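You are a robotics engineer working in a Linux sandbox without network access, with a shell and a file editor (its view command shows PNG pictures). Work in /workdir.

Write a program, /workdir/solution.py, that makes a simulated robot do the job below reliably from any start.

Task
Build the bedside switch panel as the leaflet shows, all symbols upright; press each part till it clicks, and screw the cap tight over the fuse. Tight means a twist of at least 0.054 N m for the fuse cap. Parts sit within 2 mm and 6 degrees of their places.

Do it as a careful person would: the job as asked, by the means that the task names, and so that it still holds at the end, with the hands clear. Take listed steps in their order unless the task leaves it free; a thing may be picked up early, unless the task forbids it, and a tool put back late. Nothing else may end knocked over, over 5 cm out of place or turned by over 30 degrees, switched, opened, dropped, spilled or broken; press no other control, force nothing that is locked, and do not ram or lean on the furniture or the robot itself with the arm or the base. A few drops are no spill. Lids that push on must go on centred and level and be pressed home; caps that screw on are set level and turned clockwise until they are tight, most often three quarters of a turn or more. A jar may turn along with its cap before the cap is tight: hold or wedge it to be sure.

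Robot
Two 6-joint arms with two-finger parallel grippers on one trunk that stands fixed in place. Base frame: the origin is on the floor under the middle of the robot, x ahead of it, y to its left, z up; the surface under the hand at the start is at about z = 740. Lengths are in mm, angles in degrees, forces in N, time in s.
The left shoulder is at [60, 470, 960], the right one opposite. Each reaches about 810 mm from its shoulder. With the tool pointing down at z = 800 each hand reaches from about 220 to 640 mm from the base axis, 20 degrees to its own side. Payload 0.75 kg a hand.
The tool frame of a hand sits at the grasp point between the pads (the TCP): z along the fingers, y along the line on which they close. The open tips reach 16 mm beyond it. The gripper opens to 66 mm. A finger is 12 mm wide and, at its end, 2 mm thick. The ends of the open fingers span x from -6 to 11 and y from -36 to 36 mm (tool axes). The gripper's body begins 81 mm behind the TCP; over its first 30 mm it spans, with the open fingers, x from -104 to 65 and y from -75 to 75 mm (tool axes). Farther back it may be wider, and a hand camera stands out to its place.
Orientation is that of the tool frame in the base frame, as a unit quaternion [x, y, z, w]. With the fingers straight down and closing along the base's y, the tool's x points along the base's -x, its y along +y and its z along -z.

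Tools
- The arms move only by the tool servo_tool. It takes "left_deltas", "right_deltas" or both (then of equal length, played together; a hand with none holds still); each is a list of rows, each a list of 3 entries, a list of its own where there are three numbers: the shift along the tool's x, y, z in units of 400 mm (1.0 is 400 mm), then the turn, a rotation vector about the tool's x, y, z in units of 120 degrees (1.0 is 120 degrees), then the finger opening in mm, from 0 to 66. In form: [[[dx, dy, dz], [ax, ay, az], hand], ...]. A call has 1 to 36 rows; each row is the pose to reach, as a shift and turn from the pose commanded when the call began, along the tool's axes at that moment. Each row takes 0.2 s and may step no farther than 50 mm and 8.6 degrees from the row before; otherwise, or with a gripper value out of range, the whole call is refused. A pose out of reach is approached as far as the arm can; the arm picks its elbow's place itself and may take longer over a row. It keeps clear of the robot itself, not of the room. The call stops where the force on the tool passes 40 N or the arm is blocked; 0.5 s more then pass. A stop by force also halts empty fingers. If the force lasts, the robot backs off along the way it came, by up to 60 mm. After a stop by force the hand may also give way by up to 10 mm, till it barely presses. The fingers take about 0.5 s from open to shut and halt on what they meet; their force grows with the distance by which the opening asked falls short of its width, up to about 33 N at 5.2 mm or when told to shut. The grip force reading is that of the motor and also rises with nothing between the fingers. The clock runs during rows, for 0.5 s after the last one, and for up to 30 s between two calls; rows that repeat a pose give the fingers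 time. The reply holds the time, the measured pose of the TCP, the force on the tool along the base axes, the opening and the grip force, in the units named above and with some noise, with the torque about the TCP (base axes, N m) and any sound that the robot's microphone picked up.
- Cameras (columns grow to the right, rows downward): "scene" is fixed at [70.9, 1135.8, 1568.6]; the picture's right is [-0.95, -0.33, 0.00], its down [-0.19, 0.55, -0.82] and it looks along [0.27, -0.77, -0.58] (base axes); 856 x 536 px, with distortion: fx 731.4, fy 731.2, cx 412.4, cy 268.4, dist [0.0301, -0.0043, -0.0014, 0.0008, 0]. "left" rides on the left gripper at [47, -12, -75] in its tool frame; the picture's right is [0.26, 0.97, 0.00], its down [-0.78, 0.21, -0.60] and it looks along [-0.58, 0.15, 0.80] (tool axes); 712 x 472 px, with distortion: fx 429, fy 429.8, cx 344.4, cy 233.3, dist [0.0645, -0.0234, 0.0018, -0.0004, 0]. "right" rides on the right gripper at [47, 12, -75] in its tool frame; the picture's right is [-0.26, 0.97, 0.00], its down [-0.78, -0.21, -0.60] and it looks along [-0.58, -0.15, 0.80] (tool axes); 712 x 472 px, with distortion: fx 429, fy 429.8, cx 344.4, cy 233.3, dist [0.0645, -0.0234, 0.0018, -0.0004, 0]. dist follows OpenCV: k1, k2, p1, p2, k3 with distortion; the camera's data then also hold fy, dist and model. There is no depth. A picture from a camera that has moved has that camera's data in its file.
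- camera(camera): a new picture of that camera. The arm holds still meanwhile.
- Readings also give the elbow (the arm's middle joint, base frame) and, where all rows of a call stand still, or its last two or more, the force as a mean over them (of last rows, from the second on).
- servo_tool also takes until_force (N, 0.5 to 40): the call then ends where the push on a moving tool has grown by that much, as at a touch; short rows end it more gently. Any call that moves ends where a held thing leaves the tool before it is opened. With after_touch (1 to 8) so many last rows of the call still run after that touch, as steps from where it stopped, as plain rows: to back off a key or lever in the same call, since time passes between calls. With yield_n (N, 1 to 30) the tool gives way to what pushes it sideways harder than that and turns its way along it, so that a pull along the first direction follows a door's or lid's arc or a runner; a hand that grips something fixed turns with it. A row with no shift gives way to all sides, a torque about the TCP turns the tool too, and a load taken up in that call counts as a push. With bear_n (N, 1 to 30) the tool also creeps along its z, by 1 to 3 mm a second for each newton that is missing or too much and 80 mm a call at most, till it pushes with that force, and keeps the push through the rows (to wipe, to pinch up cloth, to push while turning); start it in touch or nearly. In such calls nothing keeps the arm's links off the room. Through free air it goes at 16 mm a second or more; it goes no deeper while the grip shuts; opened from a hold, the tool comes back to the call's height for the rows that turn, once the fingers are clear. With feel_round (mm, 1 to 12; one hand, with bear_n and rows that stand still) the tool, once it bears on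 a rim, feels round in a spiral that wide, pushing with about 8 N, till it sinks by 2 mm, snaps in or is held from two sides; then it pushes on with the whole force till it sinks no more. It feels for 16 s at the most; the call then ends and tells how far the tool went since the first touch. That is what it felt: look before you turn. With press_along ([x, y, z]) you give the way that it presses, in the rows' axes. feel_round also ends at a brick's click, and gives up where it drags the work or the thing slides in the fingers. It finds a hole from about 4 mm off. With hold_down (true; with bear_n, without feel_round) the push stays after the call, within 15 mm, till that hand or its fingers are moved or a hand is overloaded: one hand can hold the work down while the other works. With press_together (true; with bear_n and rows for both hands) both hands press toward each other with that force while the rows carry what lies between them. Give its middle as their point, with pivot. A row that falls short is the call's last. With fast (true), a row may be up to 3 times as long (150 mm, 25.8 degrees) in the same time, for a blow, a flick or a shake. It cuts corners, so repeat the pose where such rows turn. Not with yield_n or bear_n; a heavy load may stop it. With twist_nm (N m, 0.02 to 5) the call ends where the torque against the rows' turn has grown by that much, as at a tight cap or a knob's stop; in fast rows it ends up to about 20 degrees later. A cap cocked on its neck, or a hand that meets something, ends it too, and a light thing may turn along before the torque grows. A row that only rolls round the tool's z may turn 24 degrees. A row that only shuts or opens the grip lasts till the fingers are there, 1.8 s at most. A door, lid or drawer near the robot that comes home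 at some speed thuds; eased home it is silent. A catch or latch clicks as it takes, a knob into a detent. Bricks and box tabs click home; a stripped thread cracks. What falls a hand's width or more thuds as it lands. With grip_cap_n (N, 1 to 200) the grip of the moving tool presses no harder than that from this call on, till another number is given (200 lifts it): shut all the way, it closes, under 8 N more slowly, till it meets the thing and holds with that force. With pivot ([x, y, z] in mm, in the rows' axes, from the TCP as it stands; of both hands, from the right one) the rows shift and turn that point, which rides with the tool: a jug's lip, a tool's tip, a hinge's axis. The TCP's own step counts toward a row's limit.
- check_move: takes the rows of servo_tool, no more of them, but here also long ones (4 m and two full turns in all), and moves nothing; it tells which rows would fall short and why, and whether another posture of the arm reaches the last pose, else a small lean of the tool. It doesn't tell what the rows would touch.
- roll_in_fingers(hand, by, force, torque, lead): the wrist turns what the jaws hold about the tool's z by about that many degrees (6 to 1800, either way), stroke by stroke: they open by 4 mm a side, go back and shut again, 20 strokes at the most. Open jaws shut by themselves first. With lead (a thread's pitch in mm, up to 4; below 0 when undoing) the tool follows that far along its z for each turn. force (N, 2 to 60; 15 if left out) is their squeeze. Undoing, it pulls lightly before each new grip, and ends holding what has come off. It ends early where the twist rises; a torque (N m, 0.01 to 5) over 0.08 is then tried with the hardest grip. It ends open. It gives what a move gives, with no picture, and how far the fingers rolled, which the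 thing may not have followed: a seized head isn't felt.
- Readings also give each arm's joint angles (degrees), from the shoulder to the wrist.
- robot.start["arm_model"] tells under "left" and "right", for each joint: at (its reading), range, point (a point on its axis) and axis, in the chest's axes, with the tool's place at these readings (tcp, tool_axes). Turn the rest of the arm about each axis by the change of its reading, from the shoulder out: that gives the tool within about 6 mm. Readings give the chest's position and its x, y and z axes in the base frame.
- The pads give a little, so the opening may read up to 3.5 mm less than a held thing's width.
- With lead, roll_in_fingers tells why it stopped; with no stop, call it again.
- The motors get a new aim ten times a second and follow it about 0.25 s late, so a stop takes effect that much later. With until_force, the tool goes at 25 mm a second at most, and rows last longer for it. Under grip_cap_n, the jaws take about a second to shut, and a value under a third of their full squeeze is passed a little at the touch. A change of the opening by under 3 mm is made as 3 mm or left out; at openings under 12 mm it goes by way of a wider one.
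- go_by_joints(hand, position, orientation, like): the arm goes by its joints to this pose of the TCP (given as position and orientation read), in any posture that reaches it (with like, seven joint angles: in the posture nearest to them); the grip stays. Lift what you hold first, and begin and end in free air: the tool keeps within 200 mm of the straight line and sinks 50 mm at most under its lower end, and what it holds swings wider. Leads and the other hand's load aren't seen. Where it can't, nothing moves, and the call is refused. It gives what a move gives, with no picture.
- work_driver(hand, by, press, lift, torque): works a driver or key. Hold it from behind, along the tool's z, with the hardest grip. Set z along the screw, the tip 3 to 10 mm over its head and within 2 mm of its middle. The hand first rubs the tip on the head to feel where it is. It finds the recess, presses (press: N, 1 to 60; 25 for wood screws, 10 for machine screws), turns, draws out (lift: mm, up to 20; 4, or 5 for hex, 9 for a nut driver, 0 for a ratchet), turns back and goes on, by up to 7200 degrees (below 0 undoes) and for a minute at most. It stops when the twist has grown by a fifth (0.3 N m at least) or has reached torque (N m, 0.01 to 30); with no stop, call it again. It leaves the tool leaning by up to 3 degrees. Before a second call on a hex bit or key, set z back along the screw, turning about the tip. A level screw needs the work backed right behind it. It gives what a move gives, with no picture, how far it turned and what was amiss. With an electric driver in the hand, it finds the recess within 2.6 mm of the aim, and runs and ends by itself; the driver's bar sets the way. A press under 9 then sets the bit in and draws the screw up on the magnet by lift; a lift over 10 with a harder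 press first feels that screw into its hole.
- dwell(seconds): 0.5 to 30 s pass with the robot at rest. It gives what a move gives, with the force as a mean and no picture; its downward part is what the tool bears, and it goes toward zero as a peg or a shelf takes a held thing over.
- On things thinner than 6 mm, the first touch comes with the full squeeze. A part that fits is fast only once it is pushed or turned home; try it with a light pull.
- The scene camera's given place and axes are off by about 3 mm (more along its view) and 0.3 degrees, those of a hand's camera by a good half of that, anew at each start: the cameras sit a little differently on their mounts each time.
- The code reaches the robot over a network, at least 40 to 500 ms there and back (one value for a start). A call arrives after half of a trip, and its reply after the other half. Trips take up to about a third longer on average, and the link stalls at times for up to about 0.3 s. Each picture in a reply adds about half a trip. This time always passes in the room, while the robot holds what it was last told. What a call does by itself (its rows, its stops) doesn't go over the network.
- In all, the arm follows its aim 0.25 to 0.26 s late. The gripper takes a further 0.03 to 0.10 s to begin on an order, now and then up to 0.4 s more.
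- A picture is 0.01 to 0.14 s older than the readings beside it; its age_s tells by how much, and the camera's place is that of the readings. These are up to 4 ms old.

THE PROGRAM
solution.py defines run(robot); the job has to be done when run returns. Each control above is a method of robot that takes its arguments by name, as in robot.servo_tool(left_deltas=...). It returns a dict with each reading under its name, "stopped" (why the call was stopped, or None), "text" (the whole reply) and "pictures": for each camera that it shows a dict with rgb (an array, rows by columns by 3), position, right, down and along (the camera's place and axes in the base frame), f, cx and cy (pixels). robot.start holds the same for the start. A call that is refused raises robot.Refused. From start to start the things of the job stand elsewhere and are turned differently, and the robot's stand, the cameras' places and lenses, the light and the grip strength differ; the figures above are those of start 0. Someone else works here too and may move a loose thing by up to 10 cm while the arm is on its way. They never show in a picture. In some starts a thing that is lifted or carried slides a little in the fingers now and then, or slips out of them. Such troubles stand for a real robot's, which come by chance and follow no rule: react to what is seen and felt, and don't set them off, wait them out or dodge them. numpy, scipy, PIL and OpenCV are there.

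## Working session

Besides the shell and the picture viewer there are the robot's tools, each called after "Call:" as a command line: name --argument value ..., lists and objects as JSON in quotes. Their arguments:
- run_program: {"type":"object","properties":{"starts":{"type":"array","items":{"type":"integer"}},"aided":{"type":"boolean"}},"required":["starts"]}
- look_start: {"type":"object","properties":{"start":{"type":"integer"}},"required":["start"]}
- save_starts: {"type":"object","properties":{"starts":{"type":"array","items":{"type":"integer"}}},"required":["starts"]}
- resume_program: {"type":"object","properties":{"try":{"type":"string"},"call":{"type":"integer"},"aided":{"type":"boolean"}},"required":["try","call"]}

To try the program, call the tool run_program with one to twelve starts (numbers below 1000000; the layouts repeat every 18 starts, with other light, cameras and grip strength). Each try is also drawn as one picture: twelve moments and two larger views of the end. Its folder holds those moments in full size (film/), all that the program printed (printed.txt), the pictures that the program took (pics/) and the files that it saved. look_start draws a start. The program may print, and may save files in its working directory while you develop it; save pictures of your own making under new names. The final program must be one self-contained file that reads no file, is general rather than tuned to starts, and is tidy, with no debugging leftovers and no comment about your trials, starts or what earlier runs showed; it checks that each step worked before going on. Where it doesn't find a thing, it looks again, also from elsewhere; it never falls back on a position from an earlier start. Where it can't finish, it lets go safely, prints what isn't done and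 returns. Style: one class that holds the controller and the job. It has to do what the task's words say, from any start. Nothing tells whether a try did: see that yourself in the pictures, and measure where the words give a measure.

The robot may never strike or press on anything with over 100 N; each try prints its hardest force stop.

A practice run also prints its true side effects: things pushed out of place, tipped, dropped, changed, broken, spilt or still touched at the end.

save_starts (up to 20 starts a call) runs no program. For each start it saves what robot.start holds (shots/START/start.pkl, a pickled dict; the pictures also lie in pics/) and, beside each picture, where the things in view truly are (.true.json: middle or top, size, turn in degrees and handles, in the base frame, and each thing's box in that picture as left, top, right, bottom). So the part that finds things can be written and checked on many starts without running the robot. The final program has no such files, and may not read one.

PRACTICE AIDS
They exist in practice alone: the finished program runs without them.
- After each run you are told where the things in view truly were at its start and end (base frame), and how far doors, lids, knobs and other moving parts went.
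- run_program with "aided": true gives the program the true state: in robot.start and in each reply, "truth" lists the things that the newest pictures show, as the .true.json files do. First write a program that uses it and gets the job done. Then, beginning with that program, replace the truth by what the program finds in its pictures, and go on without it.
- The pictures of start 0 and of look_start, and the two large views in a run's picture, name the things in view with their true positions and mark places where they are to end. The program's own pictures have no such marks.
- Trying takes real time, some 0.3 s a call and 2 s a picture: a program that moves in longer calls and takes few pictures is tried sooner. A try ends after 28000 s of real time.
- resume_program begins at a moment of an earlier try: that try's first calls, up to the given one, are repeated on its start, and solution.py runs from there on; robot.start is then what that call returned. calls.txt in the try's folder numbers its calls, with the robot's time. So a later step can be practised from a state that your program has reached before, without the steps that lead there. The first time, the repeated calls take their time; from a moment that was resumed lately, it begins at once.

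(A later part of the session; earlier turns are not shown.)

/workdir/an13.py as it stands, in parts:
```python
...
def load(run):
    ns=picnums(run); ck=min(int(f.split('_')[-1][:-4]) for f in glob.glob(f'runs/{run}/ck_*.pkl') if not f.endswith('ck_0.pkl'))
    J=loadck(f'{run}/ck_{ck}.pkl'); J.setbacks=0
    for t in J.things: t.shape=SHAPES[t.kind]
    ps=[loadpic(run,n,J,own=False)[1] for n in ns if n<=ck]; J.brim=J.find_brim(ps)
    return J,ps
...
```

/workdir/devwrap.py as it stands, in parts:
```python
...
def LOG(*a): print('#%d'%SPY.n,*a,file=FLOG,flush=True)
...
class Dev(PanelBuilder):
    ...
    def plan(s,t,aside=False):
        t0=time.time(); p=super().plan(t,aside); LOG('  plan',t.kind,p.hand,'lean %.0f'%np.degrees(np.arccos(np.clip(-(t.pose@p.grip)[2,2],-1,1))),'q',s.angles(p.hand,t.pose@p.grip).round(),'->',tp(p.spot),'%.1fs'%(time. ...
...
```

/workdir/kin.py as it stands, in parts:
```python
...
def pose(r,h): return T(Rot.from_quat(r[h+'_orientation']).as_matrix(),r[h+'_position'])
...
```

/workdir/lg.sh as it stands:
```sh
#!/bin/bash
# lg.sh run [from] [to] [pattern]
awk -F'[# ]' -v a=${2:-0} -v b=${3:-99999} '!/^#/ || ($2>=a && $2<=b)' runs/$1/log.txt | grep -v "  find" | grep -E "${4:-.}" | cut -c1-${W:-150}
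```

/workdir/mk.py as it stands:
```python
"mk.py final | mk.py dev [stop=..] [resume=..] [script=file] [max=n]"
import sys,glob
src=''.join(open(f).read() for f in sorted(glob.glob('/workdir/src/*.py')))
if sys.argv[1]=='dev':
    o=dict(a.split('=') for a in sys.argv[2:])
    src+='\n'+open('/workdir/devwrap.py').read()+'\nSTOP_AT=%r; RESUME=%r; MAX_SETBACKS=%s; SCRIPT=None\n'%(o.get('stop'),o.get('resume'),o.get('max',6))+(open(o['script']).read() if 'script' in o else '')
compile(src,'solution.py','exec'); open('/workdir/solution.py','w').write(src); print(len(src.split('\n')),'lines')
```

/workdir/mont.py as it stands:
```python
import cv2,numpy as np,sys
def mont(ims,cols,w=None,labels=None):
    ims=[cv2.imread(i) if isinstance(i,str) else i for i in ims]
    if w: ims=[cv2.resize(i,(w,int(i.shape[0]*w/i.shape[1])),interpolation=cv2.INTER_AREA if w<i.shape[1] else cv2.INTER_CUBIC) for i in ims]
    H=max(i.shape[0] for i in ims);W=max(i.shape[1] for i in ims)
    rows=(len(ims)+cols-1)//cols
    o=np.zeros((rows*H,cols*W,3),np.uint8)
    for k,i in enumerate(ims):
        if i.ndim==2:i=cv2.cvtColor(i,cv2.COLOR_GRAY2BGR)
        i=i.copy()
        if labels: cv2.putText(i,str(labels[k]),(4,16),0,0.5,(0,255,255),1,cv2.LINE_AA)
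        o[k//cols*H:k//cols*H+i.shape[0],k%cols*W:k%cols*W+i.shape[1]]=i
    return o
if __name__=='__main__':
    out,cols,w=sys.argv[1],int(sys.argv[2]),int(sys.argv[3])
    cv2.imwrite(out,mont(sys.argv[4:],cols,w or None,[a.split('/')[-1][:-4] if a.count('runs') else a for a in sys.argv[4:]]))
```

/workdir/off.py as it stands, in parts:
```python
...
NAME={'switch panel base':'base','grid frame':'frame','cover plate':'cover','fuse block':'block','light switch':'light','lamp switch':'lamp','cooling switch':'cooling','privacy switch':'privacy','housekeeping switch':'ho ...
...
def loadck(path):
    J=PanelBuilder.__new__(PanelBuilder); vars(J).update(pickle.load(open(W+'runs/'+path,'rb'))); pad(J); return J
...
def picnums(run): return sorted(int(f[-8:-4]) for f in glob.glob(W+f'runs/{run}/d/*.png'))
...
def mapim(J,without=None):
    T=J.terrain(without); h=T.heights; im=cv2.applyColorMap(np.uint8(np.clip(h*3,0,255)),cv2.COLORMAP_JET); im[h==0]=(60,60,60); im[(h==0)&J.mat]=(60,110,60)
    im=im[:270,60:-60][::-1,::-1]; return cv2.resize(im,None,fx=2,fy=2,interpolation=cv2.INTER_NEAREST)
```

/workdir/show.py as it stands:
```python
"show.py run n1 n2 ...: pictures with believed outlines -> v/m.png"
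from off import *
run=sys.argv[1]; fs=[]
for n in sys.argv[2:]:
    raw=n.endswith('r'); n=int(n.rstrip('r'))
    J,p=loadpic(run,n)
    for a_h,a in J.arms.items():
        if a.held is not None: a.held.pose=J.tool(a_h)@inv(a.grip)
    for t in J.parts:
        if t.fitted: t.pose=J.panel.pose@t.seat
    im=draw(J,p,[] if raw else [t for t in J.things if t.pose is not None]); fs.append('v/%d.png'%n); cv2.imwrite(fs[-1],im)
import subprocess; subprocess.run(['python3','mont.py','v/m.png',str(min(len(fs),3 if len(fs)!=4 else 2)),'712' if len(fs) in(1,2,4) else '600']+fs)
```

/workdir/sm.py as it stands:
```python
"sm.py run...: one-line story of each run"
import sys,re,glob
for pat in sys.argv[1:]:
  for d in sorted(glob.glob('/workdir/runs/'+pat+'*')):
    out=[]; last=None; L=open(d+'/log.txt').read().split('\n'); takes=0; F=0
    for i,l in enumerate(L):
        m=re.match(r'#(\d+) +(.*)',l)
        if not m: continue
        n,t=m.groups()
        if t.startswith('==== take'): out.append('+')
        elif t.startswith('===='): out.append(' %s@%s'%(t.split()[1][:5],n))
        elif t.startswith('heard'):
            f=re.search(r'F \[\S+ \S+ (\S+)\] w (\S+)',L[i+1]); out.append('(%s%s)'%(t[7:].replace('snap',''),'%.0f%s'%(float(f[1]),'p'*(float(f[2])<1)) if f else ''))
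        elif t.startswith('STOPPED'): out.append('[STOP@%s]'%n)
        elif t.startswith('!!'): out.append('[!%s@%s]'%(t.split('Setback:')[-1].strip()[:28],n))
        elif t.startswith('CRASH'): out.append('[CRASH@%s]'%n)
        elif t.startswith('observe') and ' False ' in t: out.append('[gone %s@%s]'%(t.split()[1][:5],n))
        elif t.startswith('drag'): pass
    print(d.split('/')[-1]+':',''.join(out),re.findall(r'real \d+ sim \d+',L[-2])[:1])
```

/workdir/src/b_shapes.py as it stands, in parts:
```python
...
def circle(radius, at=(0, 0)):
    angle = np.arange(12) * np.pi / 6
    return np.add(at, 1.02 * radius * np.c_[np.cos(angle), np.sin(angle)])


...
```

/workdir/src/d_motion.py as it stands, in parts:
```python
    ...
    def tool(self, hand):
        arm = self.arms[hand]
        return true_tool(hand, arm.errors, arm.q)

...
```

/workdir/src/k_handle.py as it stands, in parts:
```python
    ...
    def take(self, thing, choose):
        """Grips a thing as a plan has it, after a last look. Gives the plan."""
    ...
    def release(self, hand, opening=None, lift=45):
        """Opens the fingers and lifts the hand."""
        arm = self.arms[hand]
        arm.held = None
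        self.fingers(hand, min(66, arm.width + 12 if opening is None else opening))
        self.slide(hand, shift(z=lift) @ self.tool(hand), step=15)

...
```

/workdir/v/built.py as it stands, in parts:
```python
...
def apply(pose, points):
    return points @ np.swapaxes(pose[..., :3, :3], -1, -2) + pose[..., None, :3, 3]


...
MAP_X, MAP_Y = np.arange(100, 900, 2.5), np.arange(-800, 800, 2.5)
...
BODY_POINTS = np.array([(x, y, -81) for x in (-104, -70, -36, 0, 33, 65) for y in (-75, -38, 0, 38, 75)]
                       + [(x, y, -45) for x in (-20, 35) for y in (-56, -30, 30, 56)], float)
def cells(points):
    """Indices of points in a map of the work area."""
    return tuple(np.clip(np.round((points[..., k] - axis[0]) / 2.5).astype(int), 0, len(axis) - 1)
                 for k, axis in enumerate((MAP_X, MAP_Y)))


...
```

Call:
run_program --starts '[13,15,16,17]' --aided true

```text
start 13: the program ran to its end; ended at 1416 s after 870 calls; force stops 0; side effects: none; picture: runs/062_start13/film.png
truly, at the start (base frame, mm): switch panel base middle [589.0, 83.0, 766.0], turned -92.0 degrees; fuse middle [494.0, -227.0, 756.0], turned -95.0 degrees; grid frame middle [599.0, 414.0, 745.0], turned 89.0 degrees; light switch middle [514.0, 246.0, 751.0], turned 154.0 degrees; light switch middle [387.0, -46.0, 751.0], turned 105.0 degrees; lamp switch middle [374.0, 349.0, 751.0], turned 41.0 degrees; cooling switch middle [444.0, 433.0, 751.0], turned -94.0 degrees; fan regulator middle [325.0, 254.0, 761.0], turned 151.0 degrees; socket module middle [409.0, 182.0, 755.0], turned -167.0 degrees; charger module middle [352.0, -296.0, 751.0], turned 170.0 degrees; privacy switch middle [595.0, 254.0, 751.0], turned 59.0 degrees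; housekeeping switch middle [436.0, 67.0, 751.0], turned 140.0 degrees; fuse holder middle [353.0, 426.0, 751.0], turned -56.0 degrees; fuse cap middle [521.0, -128.0, 749.0], turned -159.0 degrees; cover plate middle [640.0, -182.0, 745.0], turned -106.0 degrees; regulator knob middle [428.0, -122.0, 747.0], turned 52.0 degrees
truly, at the end (base frame, mm): switch panel base middle [363.0, 23.0, 766.0], turned -94.0 degrees; grid frame middle [363.0, 23.0, 793.0], turned -94.0 degrees; light switch middle [400.0, 54.0, 795.0], turned -94.0 degrees; lamp switch middle [399.0, 32.0, 795.0], turned -94.0 degrees; fan regulator middle [395.0, -24.0, 798.0], turned -94.0 degrees; socket module middle [331.0, 70.0, 793.0], turned -94.0 degrees; charger module middle [329.0, 37.0, 793.0], turned -94.0 degrees; privacy switch middle [327.0, 14.0, 795.0], turned -94.0 degrees; housekeeping switch middle [326.0, -8.0, 795.0], turned -94.0 degrees; fuse holder middle [324.0, -31.0, 795.0], turned -94.0 degrees; cover plate middle [363.0, 23.0, 799.0], turned -94.0 degrees; vane middle [377.0, -482.0, 778.0], turned -90.0 degrees; vane middle [377.0, -438.0, 778.0], turned -90.0 degrees; vane middle [457.0, -482.0, 778.0], turned -90.0 degrees; pickle pot middle [424.0, 567.0, 759.0], turned -90.0 degrees; vane middle [457.0, -438.0, 778.0], turned -90.0 degrees
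frame the fingers missed it
frame the fingers missed it
frame the fingers missed it
The panel is built.

start 15: the program ran to its end; ended at 389 s after 179 calls; force stops 0; side effects: none; picture: runs/062_start15/film.png
truly, at the start (base frame, mm): switch panel base middle [570.0, 150.0, 766.0], turned -87.0 degrees; fuse middle [409.0, -204.0, 756.0], turned -93.0 degrees; grid frame middle [547.0, 384.0, 745.0], turned -166.0 degrees; light switch middle [421.0, 200.0, 751.0], turned 23.0 degrees; light switch middle [360.0, -311.0, 751.0], turned 129.0 degrees; lamp switch middle [367.0, 301.0, 751.0], turned -128.0 degrees; cooling switch middle [354.0, -98.0, 751.0], turned 169.0 degrees; fan regulator middle [413.0, 17.0, 761.0], turned -123.0 degrees; socket module middle [345.0, 223.0, 755.0], turned -10.0 degrees; charger module middle [425.0, -99.0, 751.0], turned 128.0 degrees; privacy switch middle [331.0, 385.0, 751.0], turned -149.0 degrees; housekeeping switch middle [360.0, 120.0, 751.0], turned 26.0 degrees; fuse holder middle [328.0, -32.0, 751.0], turned 94.0 degrees; fuse cap middle [542.0, -80.0, 748.0], turned -162.0 degrees; cover plate middle [587.0, -120.0, 745.0], turned -72.0 degrees; regulator knob middle [554.0, -6.0, 747.0], turned 146.0 degrees
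truly, at the end (base frame, mm): switch panel base middle [570.0, 150.0, 766.0], turned -87.0 degrees; grid frame middle [547.0, 384.0, 745.0], turned -166.0 degrees; light switch middle [413.0, 341.0, 758.0], turned 81.0 degrees; light switch middle [360.0, -311.0, 751.0], turned 129.0 degrees; lamp switch middle [367.0, 301.0, 751.0], turned -128.0 degrees; cooling switch middle [354.0, -98.0, 751.0], turned 169.0 degrees; fan regulator middle [475.0, -196.0, 761.0], turned -99.0 degrees; socket module middle [323.0, 253.0, 756.0], turned 60.0 degrees; charger module middle [425.0, -99.0, 751.0], turned 128.0 degrees; privacy switch middle [331.0, 385.0, 751.0], turned -149.0 degrees; housekeeping switch middle [382.0, 447.0, 758.0], turned 141.0 degrees; fuse holder middle [474.0, -271.0, 758.0], turned -100.0 degrees; fuse cap middle [542.0, -80.0, 748.0], turned -162.0 degrees; cover plate middle [587.0, -120.0, 745.0], turned -72.0 degrees; regulator knob middle [554.0, -6.0, 747.0], turned 146.0 degrees; vane middle [377.0, -482.0, 778.0], turned -90.0 degrees
truly, parts that move: breakfast box left front ear turns from 90 (shut) to 0 (open) degrees: -0 at the start, -0 to -0 on the way, -0 at the end
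base there is no way to take it
base there is no way to take it
base there is no way to take it
base there is no way to take it
base there is no way to take it
base there is no way to take it
base there is no way to take it
Not fitted: frame, light, light, lamp, cooling, regulator, socket, charger, privacy, housekeeping, holder, cover, fuse, cap, knob

start 16: the program ran to its end; ended at 1874 s after 905 calls; force stops 0; side effects: none; picture: runs/062_start16/film.png
truly, at the start (base frame, mm): switch panel base middle [517.0, 56.0, 766.0], turned -84.0 degrees; fuse middle [390.0, -258.0, 756.0], turned -90.0 degrees; grid frame middle [527.0, 326.0, 745.0], turned -98.0 degrees; light switch middle [284.0, 313.0, 751.0], turned -33.0 degrees; light switch middle [384.0, -186.0, 751.0], turned -147.0 degrees; lamp switch middle [351.0, 323.0, 751.0], turned -163.0 degrees; cooling switch middle [306.0, 122.0, 751.0], turned -121.0 degrees; fan regulator middle [353.0, -110.0, 761.0], turned -167.0 degrees; socket module middle [342.0, -11.0, 755.0], turned 57.0 degrees; charger module middle [452.0, -349.0, 751.0], turned 180.0 degrees; privacy switch middle [353.0, 387.0, 751.0], turned -101.0 degrees; housekeeping switch middle [284.0, -85.0, 751.0], turned 27.0 degrees; fuse holder middle [335.0, 219.0, 751.0], turned 74.0 degrees; fuse cap middle [331.0, -327.0, 749.0], turned 97.0 degrees; cover plate middle [514.0, -198.0, 745.0], turned -90.0 degrees; regulator knob middle [524.0, -310.0, 751.0], turned 3.0 degrees
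truly, at the end (base frame, mm): switch panel base middle [340.0, 11.0, 766.0], turned -89.0 degrees; fuse middle [306.0, -46.0, 811.0], turned -95.0 degrees; grid frame middle [340.0, 11.0, 793.0], turned -89.0 degrees; cooling switch middle [375.0, 0.0, 795.0], turned -89.0 degrees; fan regulator middle [376.0, -34.0, 798.0], turned -89.0 degrees; housekeeping switch middle [305.0, -24.0, 795.0], turned -89.0 degrees; fuse holder middle [306.0, -46.0, 795.0], turned -89.0 degrees; fuse cap middle [306.0, -46.0, 818.0], turned -94.0 degrees; cover plate middle [340.0, 11.0, 799.0], turned -89.0 degrees; vane middle [327.0, -532.0, 778.0], turned -90.0 degrees; vane middle [327.0, -488.0, 778.0], turned -90.0 degrees; vane middle [407.0, -532.0, 778.0], turned -90.0 degrees; vane middle [407.0, -488.0, 778.0], turned -90.0 degrees; pickle pot middle [374.0, 517.0, 759.0], turned -90.0 degrees; vane middle [487.0, -532.0, 778.0], turned -90.0 degrees; vane middle [487.0, -488.0, 778.0], turned -90.0 degrees
base there is no way to take it
light there is no way to take it
knob it could not be made out
The panel is built.

start 17: the program ran to its end; ended at 1476 s after 916 calls; force stops 0; side effects: none; picture: runs/062_start17/film.png
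truly, at the start (base frame, mm): switch panel base middle [519.0, 149.0, 766.0], turned -95.0 degrees; fuse middle [380.0, -177.0, 756.0], turned -99.0 degrees; grid frame middle [601.0, 420.0, 745.0], turned -98.0 degrees; light switch middle [283.0, 357.0, 751.0], turned -59.0 degrees; light switch middle [371.0, 127.0, 751.0], turned -2.0 degrees; lamp switch middle [337.0, 192.0, 751.0], turned 163.0 degrees; cooling switch middle [295.0, 107.0, 751.0], turned -9.0 degrees; fan regulator middle [343.0, 24.0, 761.0], turned -126.0 degrees; socket module middle [437.0, 311.0, 755.0], turned 94.0 degrees; charger module middle [314.0, -271.0, 751.0], turned 119.0 degrees; privacy switch middle [331.0, 268.0, 751.0], turned 177.0 degrees; housekeeping switch middle [459.0, 443.0, 751.0], turned 56.0 degrees; fuse holder middle [367.0, 369.0, 751.0], turned 18.0 degrees; fuse cap middle [454.0, -125.0, 749.0], turned -177.0 degrees; cover plate middle [579.0, -92.0, 745.0], turned -95.0 degrees; regulator knob middle [334.0, -155.0, 757.0], turned 106.0 degrees
truly, at the end (base frame, mm): switch panel base middle [369.0, 134.0, 766.0], turned -93.0 degrees; grid frame middle [369.0, 134.0, 793.0], turned -93.0 degrees; light switch middle [405.0, 166.0, 795.0], turned -93.0 degrees; light switch middle [407.0, 189.0, 795.0], turned -93.0 degrees; lamp switch middle [404.0, 144.0, 795.0], turned -93.0 degrees; cooling switch middle [403.0, 121.0, 795.0], turned -92.0 degrees; fan regulator middle [402.0, 88.0, 798.0], turned -93.0 degrees; socket module middle [336.0, 181.0, 793.0], turned -93.0 degrees; charger module middle [334.0, 147.0, 793.0], turned -93.0 degrees; privacy switch middle [333.0, 125.0, 795.0], turned -93.0 degrees; housekeeping switch middle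 [332.0, 102.0, 795.0], turned -93.0 degrees; fuse holder middle [331.0, 80.0, 795.0], turned 87.0 degrees; fuse cap middle [331.0, 80.0, 818.0], turned -56.0 degrees; cover plate middle [369.0, 134.0, 799.0], turned -93.0 degrees; regulator knob middle [402.0, 88.0, 816.0], turned 20.0 degrees; vane middle [327.0, -432.0, 778.0], turned -90.0 degrees
light the fingers missed it
light the fingers missed it
light the fingers missed it
light there is no way to take it
charger there is no way to take it
privacy the fingers missed it
privacy the fingers missed it
The panel is built.
```

```bash
cd /workdir && python3 sm.py 062; grep FINAL runs/062*/log.txt
```

```text
062_start13:  surve@0 base@67+++ frame@142[!the fingers missed it@150]+[!the fingers missed it@157]+[!the fingers missed it@163]+ inser@172(26) light@190++ inser@225(23) light@241 inser@250(30p) lamp@277++ inser@309(27) cooli@324++ inser@353(25) regul@371 inser@380(30p) socke@411 inser@418(24) charg@434+ inser@457(22) priva@473++ inser@508(29) house@525+ inser@547(18) holde@564+ inser@586(22) cover@603 inser@610(27p) fuse@637 inser@646 cap@661 inser@670 turn@676 knob@842 inser@851(21) clear@866 end@870 end@870 ['real 1459 sim 1416']
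062_start15:  surve@0 base@67+++++[!there is no way to take it@135]+[!there is no way to take it@141]+[!there is no way to take it@147]+[!there is no way to take it@153]+[!there is no way to take it@159]+[!there is no way to take it@165]+[!there is no way to take it@171] end@179 end@179 ['real 558 sim 389']
062_start16:  surve@0 base@67[!there is no way to take it@67]+++++ frame@159 inser@165(22) light@179++ inser@211(15p) light@236[!there is no way to take it@236]+++ inser@272(17) lamp@288++ inser@317(25) cooli@333 inser@338() regul@356 inser@363(22) socke@382 inser@388(25p) charg@415++ inser@446(22) priva@464++ inser@493(21) house@509+ inser@528() holde@544++ inser@573(29) cover@595 inser@603(28p) fuse@631 inser@637 cap@650 inser@656 turn@665 knob@798[gone knob@800][gone knob@812][gone knob@824][gone knob@836][gone knob@848][gone knob@860][!it could not be made out@870]++ inser@889(16) clear@901 end@905 end@905 ['real 1848 sim 1874']
062_start17:  surve@0 base@67++++++ frame@186 inser@194(24) light@211[!the fingers missed it@217]+[!the fingers missed it@225]+[!the fingers missed it@231]++ inser@250(16) light@266[!there is no way to take it@266]+++ inser@302(22) lamp@317+ inser@336(22p) cooli@360+ inser@383(22) regul@400 inser@409(26) socke@429[gone socke@431] inser@446(24) charg@465[!there is no way to take it@465]+++ inser@513(26p) priva@542[!the fingers missed it@550]+[!the fingers missed it@558]++ inser@578(22) house@595+ inser@615(20) holde@630+ inser@651() cover@666 inser@674(21p) fuse@712 inser@719 cap@732+ inser@755 turn@764 knob@892 inser@899(16) clear@912 end@916 end@916 ['real 1514 sim 1476']
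runs/062_start13/log.txt:#868 FINAL []
runs/062_start16/log.txt:#903 FINAL []
runs/062_start17/log.txt:#914 FINAL ['holder [-0.1 0.3 0.4] -180']
```

```bash
cd /workdir && W=185 ./lg.sh 062_start17 630 666 | grep -v slide; W=185 ./lg.sh 062_start17 0 630 "holder"; echo; W=185 ./lg.sh 062_start17 211 245 | grep -v "slide"; W=185 ./lg.sh 062_start17 542 566; W=185 ./lg.sh 062_start13 142 172
```

```text
#630 ==== holder real 1047 sim 1054
#630   plan holder left lean 40 q [39.0 24.0 146.0 -109.0 38.0 165.0] -> [385.0 355.0 0.0] y100.0 t0.0 1.5s
#632   observe holder True 0.84/124 [386.3 378.4 9.5] y17.8 t86.0 known moved 0.4 0.2 | true holder d=[2.2 3.8 -0.3] y18 t86 z739.0
#640   hold holder w 43.9 0.92/105 [-0.7 0.7 1.1 0.6 -0.4 0.6] | true holder d=[3.0 4.8 0.5] y100 t1 z761.0
#644 ==== take holder real 1069 sim 1081
#644   plan holder left lean 10 q [24.0 24.0 116.0 -9.0 47.0 131.0] -> None 0.0s
#646   observe holder True 0.93/124 [385.5 354.8 0.0] y-79.8 t0.0 known moved 0.2 179.8 | true holder d=[2.5 4.8 0.0] y100 t0 z740.0
#646   plan holder left lean 0 q [19.0 21.0 121.0 3.0 39.0 118.0] -> None 0.0s
#651 ==== insert holder real 1075 sim 1090
#653   hold holder w 43.9 0.82/109 [-0.4 0.5 0.9 -0.5 0.1 -0.1] | true holder d=[4.3 3.6 0.8] y88 t0 z822.0
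#653   aim 0.82/249 panel moved [-0.5 0.5 0.3 -0.0 0.0 -0.0]
#664     heard: snap
#666 ==== cover real 1093 sim 1110
#666   plan cover right lean 24 q [31.0 50.0 74.0 26.0 46.0 -73.0] -> None 1.3s
#630 ==== holder real 1047 sim 1054
#630   plan holder left lean 40 q [39.0 24.0 146.0 -109.0 38.0 165.0] -> [385.0 355.0 0.0] y100.0 t0.0 1.5s

#211 ==== light real 532 sim 394
#211   plan light left lean 40 q [-20.0 34.0 118.0 44.0 60.0 27.0] -> [550.0 415.0 0.0] y120.0 t0.0 1.5s
#213   observe light True 0.76/153 [366.7 427.9 9.5] y-99.3 t86.0 known moved 0.6 0.7 | true light d=[2.5 4.9 -0.3] y-100 t86 z739.0
#217 !! SETBACK <run_path>.Setback: the fingers missed it
#217 ==== take light real 540 sim 404
#217   plan light left lean 40 q [-20.0 33.0 118.0 45.0 60.0 27.0] -> [550.0 415.0 0.0] y120.0 t0.0 1.3s
#219   observe light True 0.79/153 [366.7 428.4 9.5] y-99.4 t86.0 known moved 0.6 0.1 | true light d=[2.6 5.5 -0.3] y-100 t86 z739.0
#225 !! SETBACK <run_path>.Setback: the fingers missed it
#225 ==== take light real 550 sim 415
#225   plan light left lean 40 q [-20.0 33.0 118.0 45.0 60.0 27.0] -> [550.0 415.0 0.0] y120.0 t0.0 1.5s
#227   observe light True 0.75/153 [366.6 428.4 9.5] y-99.4 t86.0 known moved 0.1 0.0 | true light d=[2.4 5.4 -0.3] y-100 t86 z739.0
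#231 !! SETBACK <run_path>.Setback: the fingers missed it
#231 ==== take light real 557 sim 424
#231   plan light left lean 40 q [-20.0 33.0 118.0 45.0 60.0 -153.0] -> [340.0 460.0 0.0] y60.0 t0.0 1.4s
#233   observe light True 0.82/166 [366.2 428.8 9.5] y-99.8 t86.0 known moved 0.7 0.4 | true light d=[2.1 5.9 -0.3] y-100 t86 z739.0
#240   hold light w 43.7 0.82/136 [0.8 0.0 -0.4 -0.0 0.5 0.0] | true light d=[2.4 4.6 -0.2] y60 t1 z762.0
#244 ==== take light real 578 sim 449
#244   plan light left lean 0 q [2.0 14.0 135.0 3.0 33.0 -120.0] -> None 0.1s
#542    press_on [-11.2 -35.0 67.4] gap 0.2 8 0
#542 ==== privacy real 933 sim 916
#542   plan privacy left lean 45 q [-31.0 38.0 112.0 53.0 63.0 -149.0] -> [385.0 490.0 0.0] y100.0 t0.0 1.8s
#544   observe privacy True 0.74/148 [416.1 489.3 9.5] y-81.4 t86.0 known moved 2.7 1.4 | true privacy d=[1.5 5.4 -0.3] y-82 t86 z739.0
#550 !! SETBACK <run_path>.Setback: the fingers missed it
#550 ==== take privacy real 945 sim 930
#550   plan privacy left lean 45 q [-31.0 38.0 111.0 52.0 64.0 -149.0] -> [385.0 490.0 0.0] y100.0 t0.0 1.6s
#552   observe privacy True 0.73/150 [415.8 489.4 9.5] y-81.8 t86.0 known moved 0.3 0.3 | true privacy d=[1.3 5.6 -0.3] y-82 t86 z739.0
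#558 !! SETBACK <run_path>.Setback: the fingers missed it
#558 ==== take privacy real 955 sim 941
#558   plan privacy left lean 40 q [-29.0 36.0 112.0 49.0 60.0 -146.0] -> [385.0 490.0 0.0] y120.0 t0.0 1.6s
#560   observe privacy True 0.73/162 [416.0 489.2 9.5] y-81.3 t86.0 known moved 0.3 0.5 | true privacy d=[1.4 5.3 -0.3] y-82 t86 z739.0
#566   hold privacy w 43.9 0.74/139 [0.6 -0.1 -1.0 -1.1 1.4 -0.7] | true privacy d=[2.1 4.8 -0.9] y120 t1 z762.0
#142 calibrate 6 share 1.00 ['[370.4 30.0 0.0] y-93.0 t0.0']
#142 ==== frame real 439 sim 296
#142   plan frame left lean 12 q [10.0 54.0 62.0 -16.0 67.0 -73.0] -> None 0.0s
#145   observe frame True 0.84/376 [598.4 412.0 0.0] y89.0 t0.0  moved 0.3 0.0 | true frame d=[-0.6 -2.0 0.5] y89 t0 z740.0
#150 !! SETBACK <run_path>.Setback: the fingers missed it
#150 ==== take frame real 452 sim 316
#150   plan frame left lean 12 q [10.0 54.0 62.0 -16.0 67.0 -73.0] -> None 0.0s
#152   observe frame True 0.86/375 [598.7 412.8 -0.0] y88.9 t0.0  moved 0.8 0.1 | true frame d=[-0.3 -1.2 0.4] y89 t0 z740.0
#157 !! SETBACK <run_path>.Setback: the fingers missed it
#157 ==== take frame real 458 sim 324
#157   plan frame left lean 12 q [13.0 55.0 60.0 -16.0 68.0 -72.0] -> None 0.0s
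#159   observe frame True 0.83/315 [599.7 412.8 0.0] y89.0 t0.0  moved 1.0 0.1 | true frame d=[-0.3 -1.2 0.5] y89 t0 z740.0
#163 !! SETBACK <run_path>.Setback: the fingers missed it
#163 ==== take frame real 464 sim 331
#163   plan frame left lean 24 q [15.0 58.0 58.0 -28.0 73.0 -66.0] -> None 0.1s
#165   observe frame True 0.83/369 [600.9 413.0 0.0] y89.0 t0.0  moved 1.2 0.0 | true frame d=[-0.1 -2.0 0.5] y89 t0 z740.0
#172 ==== insert frame real 473 sim 341
```

```bash
cd /workdir && W=185 ./lg.sh 062_start15 60 150 | grep -v slide; echo; W=185 ./lg.sh 062_start16 798 889 | grep -v slide | cut -c1-175
```

```text
#63   observe knob True 0.63/171 [554.5 -10.3 0.0] y-0.2 t0.0 known moved 1.2 0.6 | true knob d=[0.5 -4.3 0.5] y146 t0 z740.0
#67   observe cap True 0.47/157 [540.5 -74.0 8.8] y103.8 t90.0  moved 19.1 177.0 | true cap d=[0.8 -3.2 0.8] y-162 t88 z737.0
#67 ==== base real 308 sim 142
#67 berth [380.0 60.0 0.0] y-90.0 t0.0
#67   drag left [34.1 -72.0 53.2] -> [380.0 59.9 0.0] y-90.1 t0.0
#67   plan socket left lean 10 q [47.0 28.0 109.0 -12.0 49.0 -46.0] -> [325.0 250.0 0.0] y60.0 t0.0 1.0s
#70   observe socket True 0.84/92 [347.7 220.1 -0.0] y-10.4 t0.0 known moved 0.2 0.2 | true socket d=[2.7 -2.9 0.4] y-10 t0 z740.0
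#77   hold socket w 43.4 0.96/78 [-0.9 0.5 -0.6 -0.0 0.2 0.2] | true socket d=[3.0 -2.7 -0.4] y60 t0 z761.0
#81   drag left [34.1 -72.0 53.2] -> [380.0 59.9 0.0] y-90.1 t0.0
#81 ==== take light real 333 sim 172
#81   plan light left lean 40 q [56.0 37.0 108.0 -64.0 45.0 -50.0] -> [415.0 340.0 0.0] y80.0 t0.0 1.1s
#83   observe light True 0.79/153 [439.8 203.8 9.5] y23.0 t86.0 known moved 0.3 0.3 | true light d=[2.9 -3.0 -0.3] y23 t86 z739.0
#89   hold light w 43.7 0.85/116 [-0.7 -0.2 0.1 -0.5 0.2 0.1] | true light d=[3.3 -2.3 0.3] y81 t0 z762.0
#94   drag left [34.1 -72.0 53.2] -> [380.0 59.9 0.0] y-90.1 t0.0
#94 ==== take housekeeping real 352 sim 194
#94   plan housekeeping left lean 45 q [70.0 45.0 95.0 -56.0 59.0 134.0] -> [385.0 445.0 0.0] y140.0 t0.0 0.8s
#96   observe housekeeping True 0.70/140 [377.8 124.8 9.5] y25.4 t86.0  moved 0.6 0.1 | true housekeeping d=[2.1 -2.6 -0.3] y26 t86 z739.0
#102   hold housekeeping w 43.7 0.67/137 [0.8 -0.6 -1.7 -0.2 1.0 -0.7] | true housekeeping d=[3.9 -2.3 -0.9] y140 t1 z762.0
#106   drag left [34.1 -72.0 53.2] -> [380.0 59.9 0.0] y-90.1 t0.0
#106 ==== take holder real 375 sim 221
#106   plan holder right lean 40 q [45.0 38.0 106.0 81.0 31.0 61.0] -> [475.0 -275.0 0.0] y-100.0 t0.0 1.0s
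#109   observe holder True 0.85/122 [329.1 -16.2 9.5] y94.1 t86.0 known moved 0.8 0.0 | true holder d=[2.3 -2.1 -0.3] y94 t86 z739.0
#117   hold holder w 43.7 0.94/101 [-1.7 0.2 0.7 -0.4 0.1 0.4] | true holder d=[1.0 -3.6 0.7] y-101 t1 z759.0
#122   drag left [34.1 -72.0 53.2] -> [380.0 59.9 0.0] y-90.1 t0.0
#122 ==== take regulator real 400 sim 250
#122   plan regulator right lean 20 q [52.0 49.0 69.0 4.0 43.0 -7.0] -> [475.0 -200.0 0.0] y-100.0 t0.0 0.8s
#124   observe regulator True 0.77/148 [415.3 14.4 0.0] y-123.1 t0.0 known moved 0.2 0.0 | true regulator d=[2.3 -2.6 0.0] y-123 t0 z740.0
#130   hold regulator w 43.9 0.75/133 [0.4 0.7 -0.4 0.4 -1.5 0.1] | true regulator d=[1.8 -3.0 0.0] y-100 t0 z760.0
#135   drag left [34.1 -72.0 53.2] -> [380.0 59.9 0.0] y-90.1 t0.0
#135 ==== take knob real 416 sim 268
#135 !! SETBACK <run_path>.Setback: there is no way to take it
#141   observe knob True 0.69/264 [555.2 -10.0 0.0] y9.0 t0.0 known moved 0.8 7.6 | true knob d=[1.2 -4.0 0.5] y146 t0 z740.0
#141   drag left [34.1 -72.0 53.2] -> [380.0 59.9 0.0] y-90.1 t0.0
#141 ==== take knob real 434 sim 280
#141 !! SETBACK <run_path>.Setback: there is no way to take it
#147   observe knob True 0.78/263 [555.4 -9.9 -0.0] y-1.7 t0.0 known moved 0.1 17.0 | true knob d=[1.4 -3.9 0.5] y146 t0 z740.0
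#147   drag left [34.1 -72.0 53.2] -> [380.0 59.9 0.0] y-90.1 t0.0
#147 ==== take knob real 455 sim 296
#147 !! SETBACK <run_path>.Setback: there is no way to take it

#798    press_on [56.2 -35.0 87.3] gap -0.5 12 0
#798 ==== knob real 1577 sim 1589
#798   plan knob right lean 49 q [-1.0 48.0 91.0 62.0 60.0 -132.0] -> [490.0 -275.0 0.0] y-100.0 t0.0 5.7s
#800   observe knob False 0.40/92 [522.1 -306.1 11.7] y89.6 t90.0  moved 0.0 0.0 | true knob d=[-1.9 -3.6 0.7] y3 t83 z735.0
#810   observe knob True 0.67/186 [522.5 -307.1 11.7] y91.8 t90.0  moved 3.6 1.7 | true knob d=[-1.2 -4.6 0.7] y3 t83 z735.0
#810   plan knob right lean 49 q [-1.0 49.0 88.0 60.0 62.0 -132.0] -> [490.0 -275.0 0.0] y-100.0 t0.0 5.8s
#812   observe knob False 0.41/92 [522.5 -307.1 11.7] y91.8 t90.0  moved 0.0 0.0 | true knob d=[-1.2 -4.6 0.7] y3 t83 z735.0
#822   observe knob True 0.72/186 [522.7 -307.2 11.7] y91.6 t90.0  moved 3.5 2.3 | true knob d=[-1.1 -4.7 0.7] y3 t83 z735.0
#822   plan knob right lean 49 q [-1.0 49.0 89.0 60.0 62.0 -132.0] -> [490.0 -275.0 0.0] y-100.0 t0.0 5.8s
#824   observe knob False 0.43/92 [522.7 -307.2 11.7] y91.6 t90.0  moved 0.0 0.0 | true knob d=[-1.1 -4.7 0.7] y3 t83 z735.0
#834   observe knob True 0.67/186 [520.0 -307.2 11.7] y90.1 t90.0  moved 0.7 0.8 | true knob d=[-4.0 -4.7 0.7] y3 t83 z735.0
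#834   plan knob right lean 49 q [-1.0 48.0 91.0 61.0 60.0 -133.0] -> [490.0 -275.0 0.0] y-100.0 t0.0 5.9s
#836   observe knob False 0.41/92 [520.0 -307.2 11.7] y90.1 t90.0  moved 0.0 0.0 | true knob d=[-4.0 -4.7 0.7] y3 t83 z735.0
#846   observe knob True 0.72/186 [522.4 -307.1 11.7] y91.4 t90.0  moved 2.8 2.1 | true knob d=[-1.4 -4.6 0.7] y3 t83 z735.0
#846   plan knob right lean 49 q [-1.0 49.0 89.0 60.0 61.0 -132.0] -> [490.0 -275.0 0.0] y-100.0 t0.0 6.4s
#848   observe knob False 0.42/92 [522.4 -307.1 11.7] y91.4 t90.0  moved 0.0 0.0 | true knob d=[-1.4 -4.6 0.7] y3 t83 z735.0
#858   observe knob True 0.67/186 [520.0 -307.1 11.7] y89.9 t90.0  moved 0.7 0.3 | true knob d=[-4.0 -4.6 0.7] y3 t83 z735.0
#858   plan knob right lean 49 q [-1.0 48.0 91.0 62.0 60.0 -133.0] -> [490.0 -275.0 0.0] y-100.0 t0.0 5.7s
#860   observe knob False 0.39/90 [520.0 -307.1 11.7] y89.9 t90.0  moved 0.0 0.0 | true knob d=[-4.0 -4.6 0.7] y3 t83 z735.0
#870   observe knob True 0.74/186 [522.5 -307.2 11.7] y91.8 t90.0  moved 3.3 1.6 | true knob d=[-1.3 -4.7 0.7] y3 t83 z735.0
#870   plan knob right lean 49 q [-1.0 49.0 88.0 60.0 62.0 -132.0] -> [490.0 -275.0 0.0] y-100.0 t0.0 6.5s
#870 !! SETBACK <run_path>.Setback: it could not be made out
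#870 ==== take knob real 1776 sim 1790
#870   plan knob right lean 49 q [-1.0 49.0 88.0 60.0 62.0 -132.0] -> [490.0 -275.0 0.0] y-100.0 t0.0 5.8s
#872   observe knob True 0.53/92 [521.5 -308.1 11.7] y89.7 t90.0 known moved 1.3 2.1 | true knob d=[-2.5 -5.6 0.7] y3 t83 z735.0
#879   hold knob w 22.4 0.72/77 [1.5 -0.4 -1.0 -5.5 -6.0 -2.3] | true knob d=[-4.2 -5.1 -0.8] y-167 t7 z761.0
#883 ==== take knob real 1810 sim 1831
#883   plan knob right lean 12 q [20.0 38.0 96.0 17.0 41.0 107.0] -> None 0.1s
#885   observe knob True 0.50/88 [491.2 -275.4 -0.0] y6.3 t0.0 known moved 2.3 106.3 | true knob d=[-2.8 -5.4 0.5] y-170 t0 z740.0
#885   plan knob right lean 12 q [20.0 37.0 96.0 17.0 39.0 114.0] -> None 0.1s
#889 ==== insert knob real 1816 sim 1841
```

```bash
cd /workdir && python3 crop.py 062_start17 holder 45 632r 640r 646r 653r && cp v/m.png v/a.png; python3 show.py 062_start15 141 143 147 | tail -1; cp v/m.png v/b.png; python3 crop.py 062_start16 knob 30 800 800r 810 872; python3 mont.py v/c.png 1 1400 v/a.png v/m.png; cat crop.py | cut -c1-200
```

```text
"crop.py run n.. : zoom round the held/nearest part with believed outline -> v/m.png"
from off import *
run=sys.argv[1]; kind=sys.argv[2]; R=int(sys.argv[3]); ims=[]
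for n in sys.argv[4:]:
    raw=n.endswith('r'); n=int(n.rstrip('r')); J,p=loadpic(run,n)
    for h,a in J.arms.items():
        if a.held is not None: a.held.pose=J.tool(h)@inv(a.grip)
    t=[t for t in J.things if t.kind==kind][0]; s=400/(2*R)
    pose=t.pose if t.pose is not None else J.panel.pose@t.seat
    c=project(p,J.camera(p),apply(pose,t.shape.middle))[0]
    M=np.float32([[s,0,200-s*c[0]],[0,s,200-s*c[1]]]); im=cv2.warpAffine(p.rgb[...,::-1],M,(400,400),flags=cv2.INTER_CUBIC)
    if not raw:
        i=J.seen_edges(p,J.camera(p),t,pose,[])
        for u in project(p,J.camera(p),apply(pose,t.shape.points[i])): cv2.circle(im,tuple(np.round((u-c)*s+200).astype(int)),1,(255,0,255),-1)
    cv2.putText(im,str(n),(4,16),0,.6,(0,255,255),1); ims.append(im)
while len(ims)%4 and len(ims)>4: ims.append(ims[0]*0)
cv2.imwrite('v/m.png',np.vstack([np.hstack(ims[i:i+4]) for i in range(0,len(ims),4)]))
```

View /workdir/v/c.png

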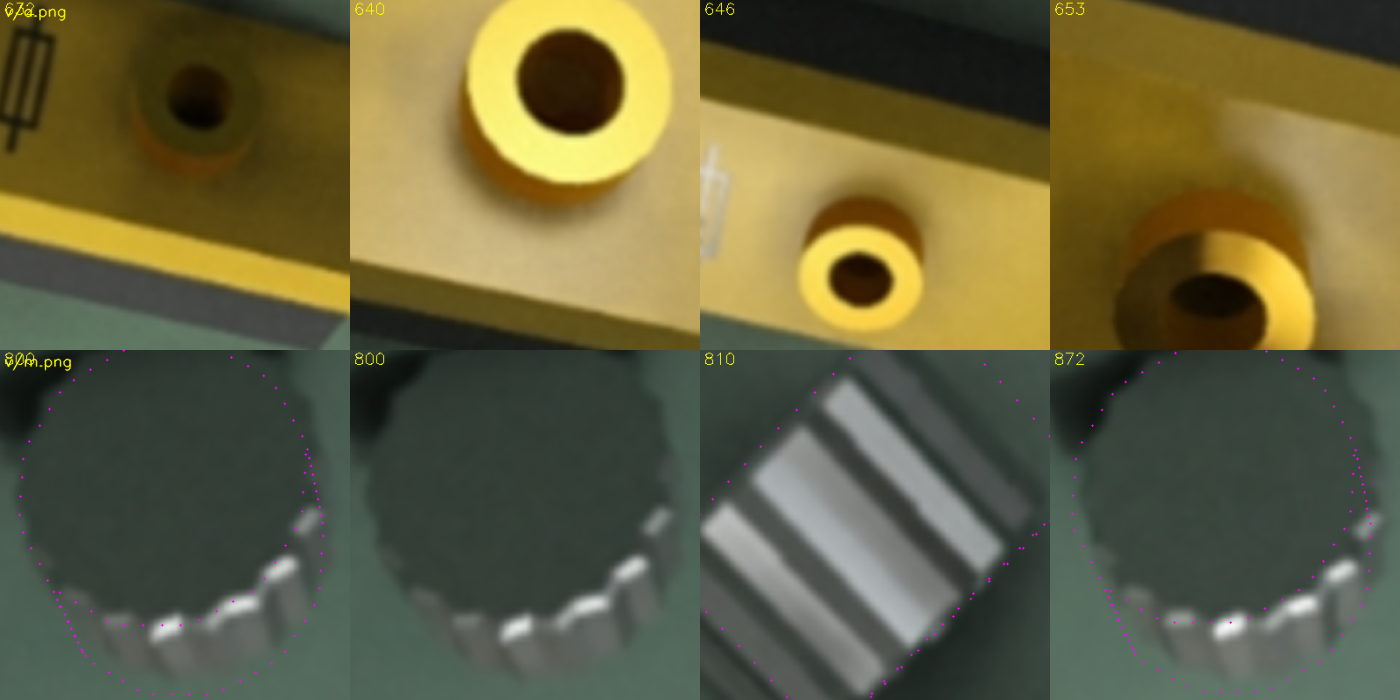

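```bash
cd /workdir && cat > s1.py <<'E'
SLIDES=25
def SCRIPT(J):
    t=[t for t in J.parts if not t.fitted][0]
    for k in range(2):
        try: p=J.take(t,lambda:J.plan(t)); J.release(p.hand)
        except Setback as e: LOG('setback',e)
E
python3 mk.py dev resume=062_start17/ck_211.pkl script=s1.py
```

```text
2048 lines
```

Call:
resume_program --try "062_start17" --call 211 --aided true

```text
start 17: the program ran to its end; ended at 415 s after 13 calls; force stops 0; side effects: none; picture: runs/063_start17/film.png
truly, at the start (base frame, mm): switch panel base middle [519.0, 149.0, 766.0], turned -95.0 degrees; fuse middle [380.0, -177.0, 756.0], turned -99.0 degrees; grid frame middle [601.0, 420.0, 745.0], turned -98.0 degrees; light switch middle [283.0, 357.0, 751.0], turned -59.0 degrees; light switch middle [371.0, 127.0, 751.0], turned -2.0 degrees; lamp switch middle [337.0, 192.0, 751.0], turned 163.0 degrees; cooling switch middle [295.0, 107.0, 751.0], turned -9.0 degrees; fan regulator middle [343.0, 24.0, 761.0], turned -126.0 degrees; socket module middle [437.0, 311.0, 755.0], turned 94.0 degrees; charger module middle [314.0, -271.0, 751.0], turned 119.0 degrees; privacy switch middle [331.0, 268.0, 751.0], turned 177.0 degrees; housekeeping switch middle [459.0, 443.0, 751.0], turned 56.0 degrees; fuse holder middle [367.0, 369.0, 751.0], turned 18.0 degrees; fuse cap middle [454.0, -125.0, 749.0], turned -177.0 degrees; cover plate middle [579.0, -92.0, 745.0], turned -95.0 degrees; regulator knob middle [334.0, -155.0, 757.0], turned 106.0 degrees
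truly, at the end (base frame, mm): switch panel base middle [372.0, 131.0, 766.0], turned -92.0 degrees; fuse middle [380.0, -177.0, 756.0], turned -99.0 degrees; grid frame middle [372.0, 131.0, 793.0], turned -92.0 degrees; light switch middle [283.0, 357.0, 751.0], turned -59.0 degrees; light switch middle [367.0, 440.0, 751.0], turned -100.0 degrees; lamp switch middle [489.0, 500.0, 751.0], turned -80.0 degrees; fan regulator middle [304.0, -39.0, 761.0], turned -120.0 degrees; socket module middle [376.0, 303.0, 756.0], turned -8.0 degrees; charger module middle [314.0, -271.0, 751.0], turned 119.0 degrees; privacy switch middle [412.0, 501.0, 751.0], turned -82.0 degrees; housekeeping switch middle [459.0, 443.0, 751.0], turned 56.0 degrees; fuse holder middle [367.0, 369.0, 751.0], turned 18.0 degrees; cover plate middle [579.0, -92.0, 745.0], turned -95.0 degrees; regulator knob middle [334.0, -155.0, 757.0], turned 106.0 degrees; cashew packet middle [496.0, 617.0, 751.0], turned 3.0 degrees; vane middle [327.0, -432.0, 778.0], turned -90.0 degrees
```

```bash
cd /workdir && W=170 ./lg.sh 063_start17 | head -60
```

```text
#211   plan light left lean 40 q [-20.0 34.0 118.0 44.0 60.0 27.0] -> [550.0 415.0 0.0] y120.0 t0.0 1.8s
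#213   observe light True 0.77/153 [366.6 428.3 9.5] y-99.3 t86.0 known moved 0.2 0.7 | true light d=[2.4 5.4 -0.3] y-100 t86 z739.0
#214     slide push 0.0 miss [0.1 0.2 0.8] F [0.9 0.8 2.3] w 60.1
#215     slide push 0.0 miss [7.4 -0.5 7.7] F [1.3 -1.1 25.3] w 60.1
#216     fingers 60.1
#217     slide push 0.0 miss [-1.4 -0.9 0.2] F [4.1 1.2 -4.6] w 60.1
#217 setback the fingers missed it
#217 ==== take light real 11 sim 405
#217   plan light left lean 40 q [-20.0 33.0 118.0 45.0 60.0 27.0] -> [550.0 415.0 0.0] y120.0 t0.0 1.4s
#219   observe light True 0.78/153 [366.7 428.2 9.5] y-99.3 t86.0 known moved 0.2 0.0 | true light d=[2.5 5.2 -0.3] y-100 t86 z739.0
#220     slide push 0.0 miss [1.4 -1.2 0.5] F [1.5 0.7 2.8] w 60.1
#221     slide push 0.0 miss [-0.2 -0.9 -0.8] F [5.3 2.1 -4.8] w 60.1
#222     slide push 0.0 miss [3.4 -1.9 8.2] F [0.3 -1.1 19.3] w 60.1
#223     fingers 60.1
#224     slide push 0.0 miss [-0.8 -1.0 1.0] F [4.9 1.1 -4.5] w 60.1
#224 setback the fingers missed it
#224 ==== end real 21 sim 414
#224 cpu 5 rss 143
#224 ==== end real 21 sim 414
```

```bash
cd /workdir && python3 - <<'E'
from off import *
J=loadck('062_start17/ck_211.pkl')
t=[t for t in J.parts if not t.fitted][0]; p=J.plan(t); tool=t.pose@p.grip
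print(tool.round(2)); B=apply(tool,BODY_POINTS); print(B[np.argsort(B[:,2])[:6]].round())
im=mapim(J)
for b in B:
    i,j=cells(b); cv2.circle(im,(int(2*(len(MAP_Y)-61-j)),int(2*(269-i))),2,(255,255,255),-1)
cv2.imwrite('v/a.png',im)
E
ls runs/063_start17/film; python3 mont.py v/m.png 2 900 v/a.png $(ls runs/063_start17/film/* | sed -n '3p')
```

```text
[[ -0.13  -0.98  -0.11 372.36]
 [ -0.75   0.17  -0.63 462.21]
 [  0.64   0.    -0.77 761.22]
 [  0.     0.     0.     1.  ]]
[[469. 579. 756.]
 [433. 585. 756.]
 [395. 592. 756.]
 [358. 599. 756.]
 [321. 605. 756.]
 [465. 553. 778.]]
00_0s.png
01_19s.png
02_38s.png
03_72s.png
04_94s.png
05_161s.png
06_191s.png
07_226s.png
08_266s.png
09_314s.png
10_370s.png
11_415s.png
```

View /workdir/v/m.png

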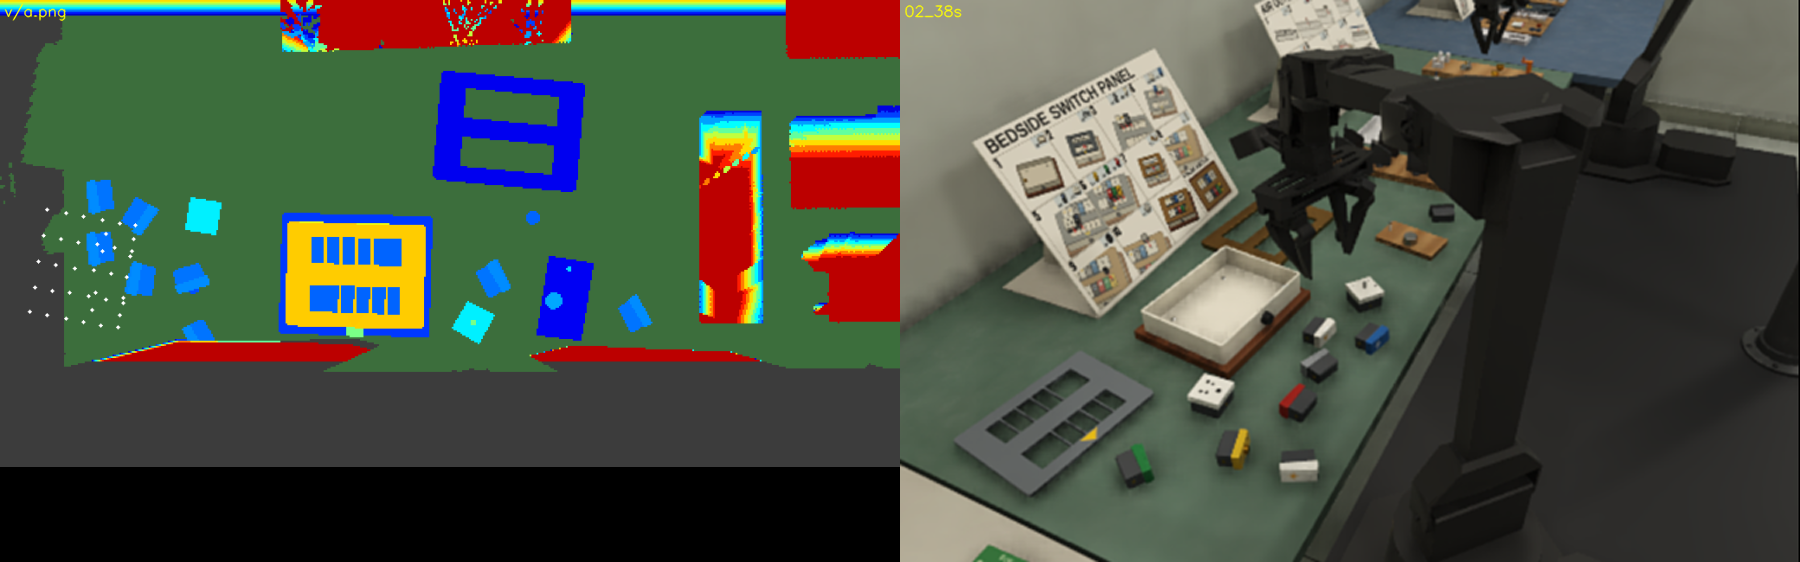

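```bash
cd /workdir && python3 - <<'E'
from off import *
import collections
for run in ['062_start17','062_start13','062_start16','055_start9','055_start1']:
    J=loadck(run+'/'+sorted(glob.glob('runs/'+run+'/ck_*.pkl'),key=lambda f:int(f.split('_')[-1][:-4]))[2].split('/')[-1])
    seen={}
    for n in picnums(run):
        for t in pickle.load(open(f'runs/{run}/d/{n:04d}.pkl','rb'))['truth'] or []:
            if t['name'] not in NAME and t['centre'][1]>0: seen[(t['name'],round(t['centre'][0]/20))]=t
    print(run,'brim',J.brim)
    for t in seen.values():
        c=np.array(t['centre'],float); print('   ',t['name'],c,t['size'],t['yaw'],t['foot_top_z'],'map',J.clutter[cells(c)])
E
```

```text
062_start17 brim 532.5
062_start13 brim 475.0
    pickle pot [424. 567. 759.] [42.0, 42.0, 39.0] -90.0 [740.0, 779.0] map 72.0
    cashew packet [546. 567. 751.] [62.0, 44.0, 22.0] 3.0 [740.0, 762.0] map 0.0
    switch panel leaflet [808. 199. 873.] [420.0, 193.0, 265.0] -87.0 [740.0, 1005.0] map 80.0
062_start16 brim 422.5
055_start9 brim 482.5
    cashew packet [546. 567. 751.] [62.0, 44.0, 22.0] 3.0 [740.0, 762.0] map 0.0Traceback (most recent call last):
  File "<stdin>", line 11, in <module>
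KeyError: 'size'
```

```bash
cd /workdir && python3 show.py 062_start16 $(ls runs/062_start16/d | grep png | awk -F. '$1<60{print $1+0}' | sed -n '16,18p' | sed 's/$/r/')
```

```text
(no output)
```

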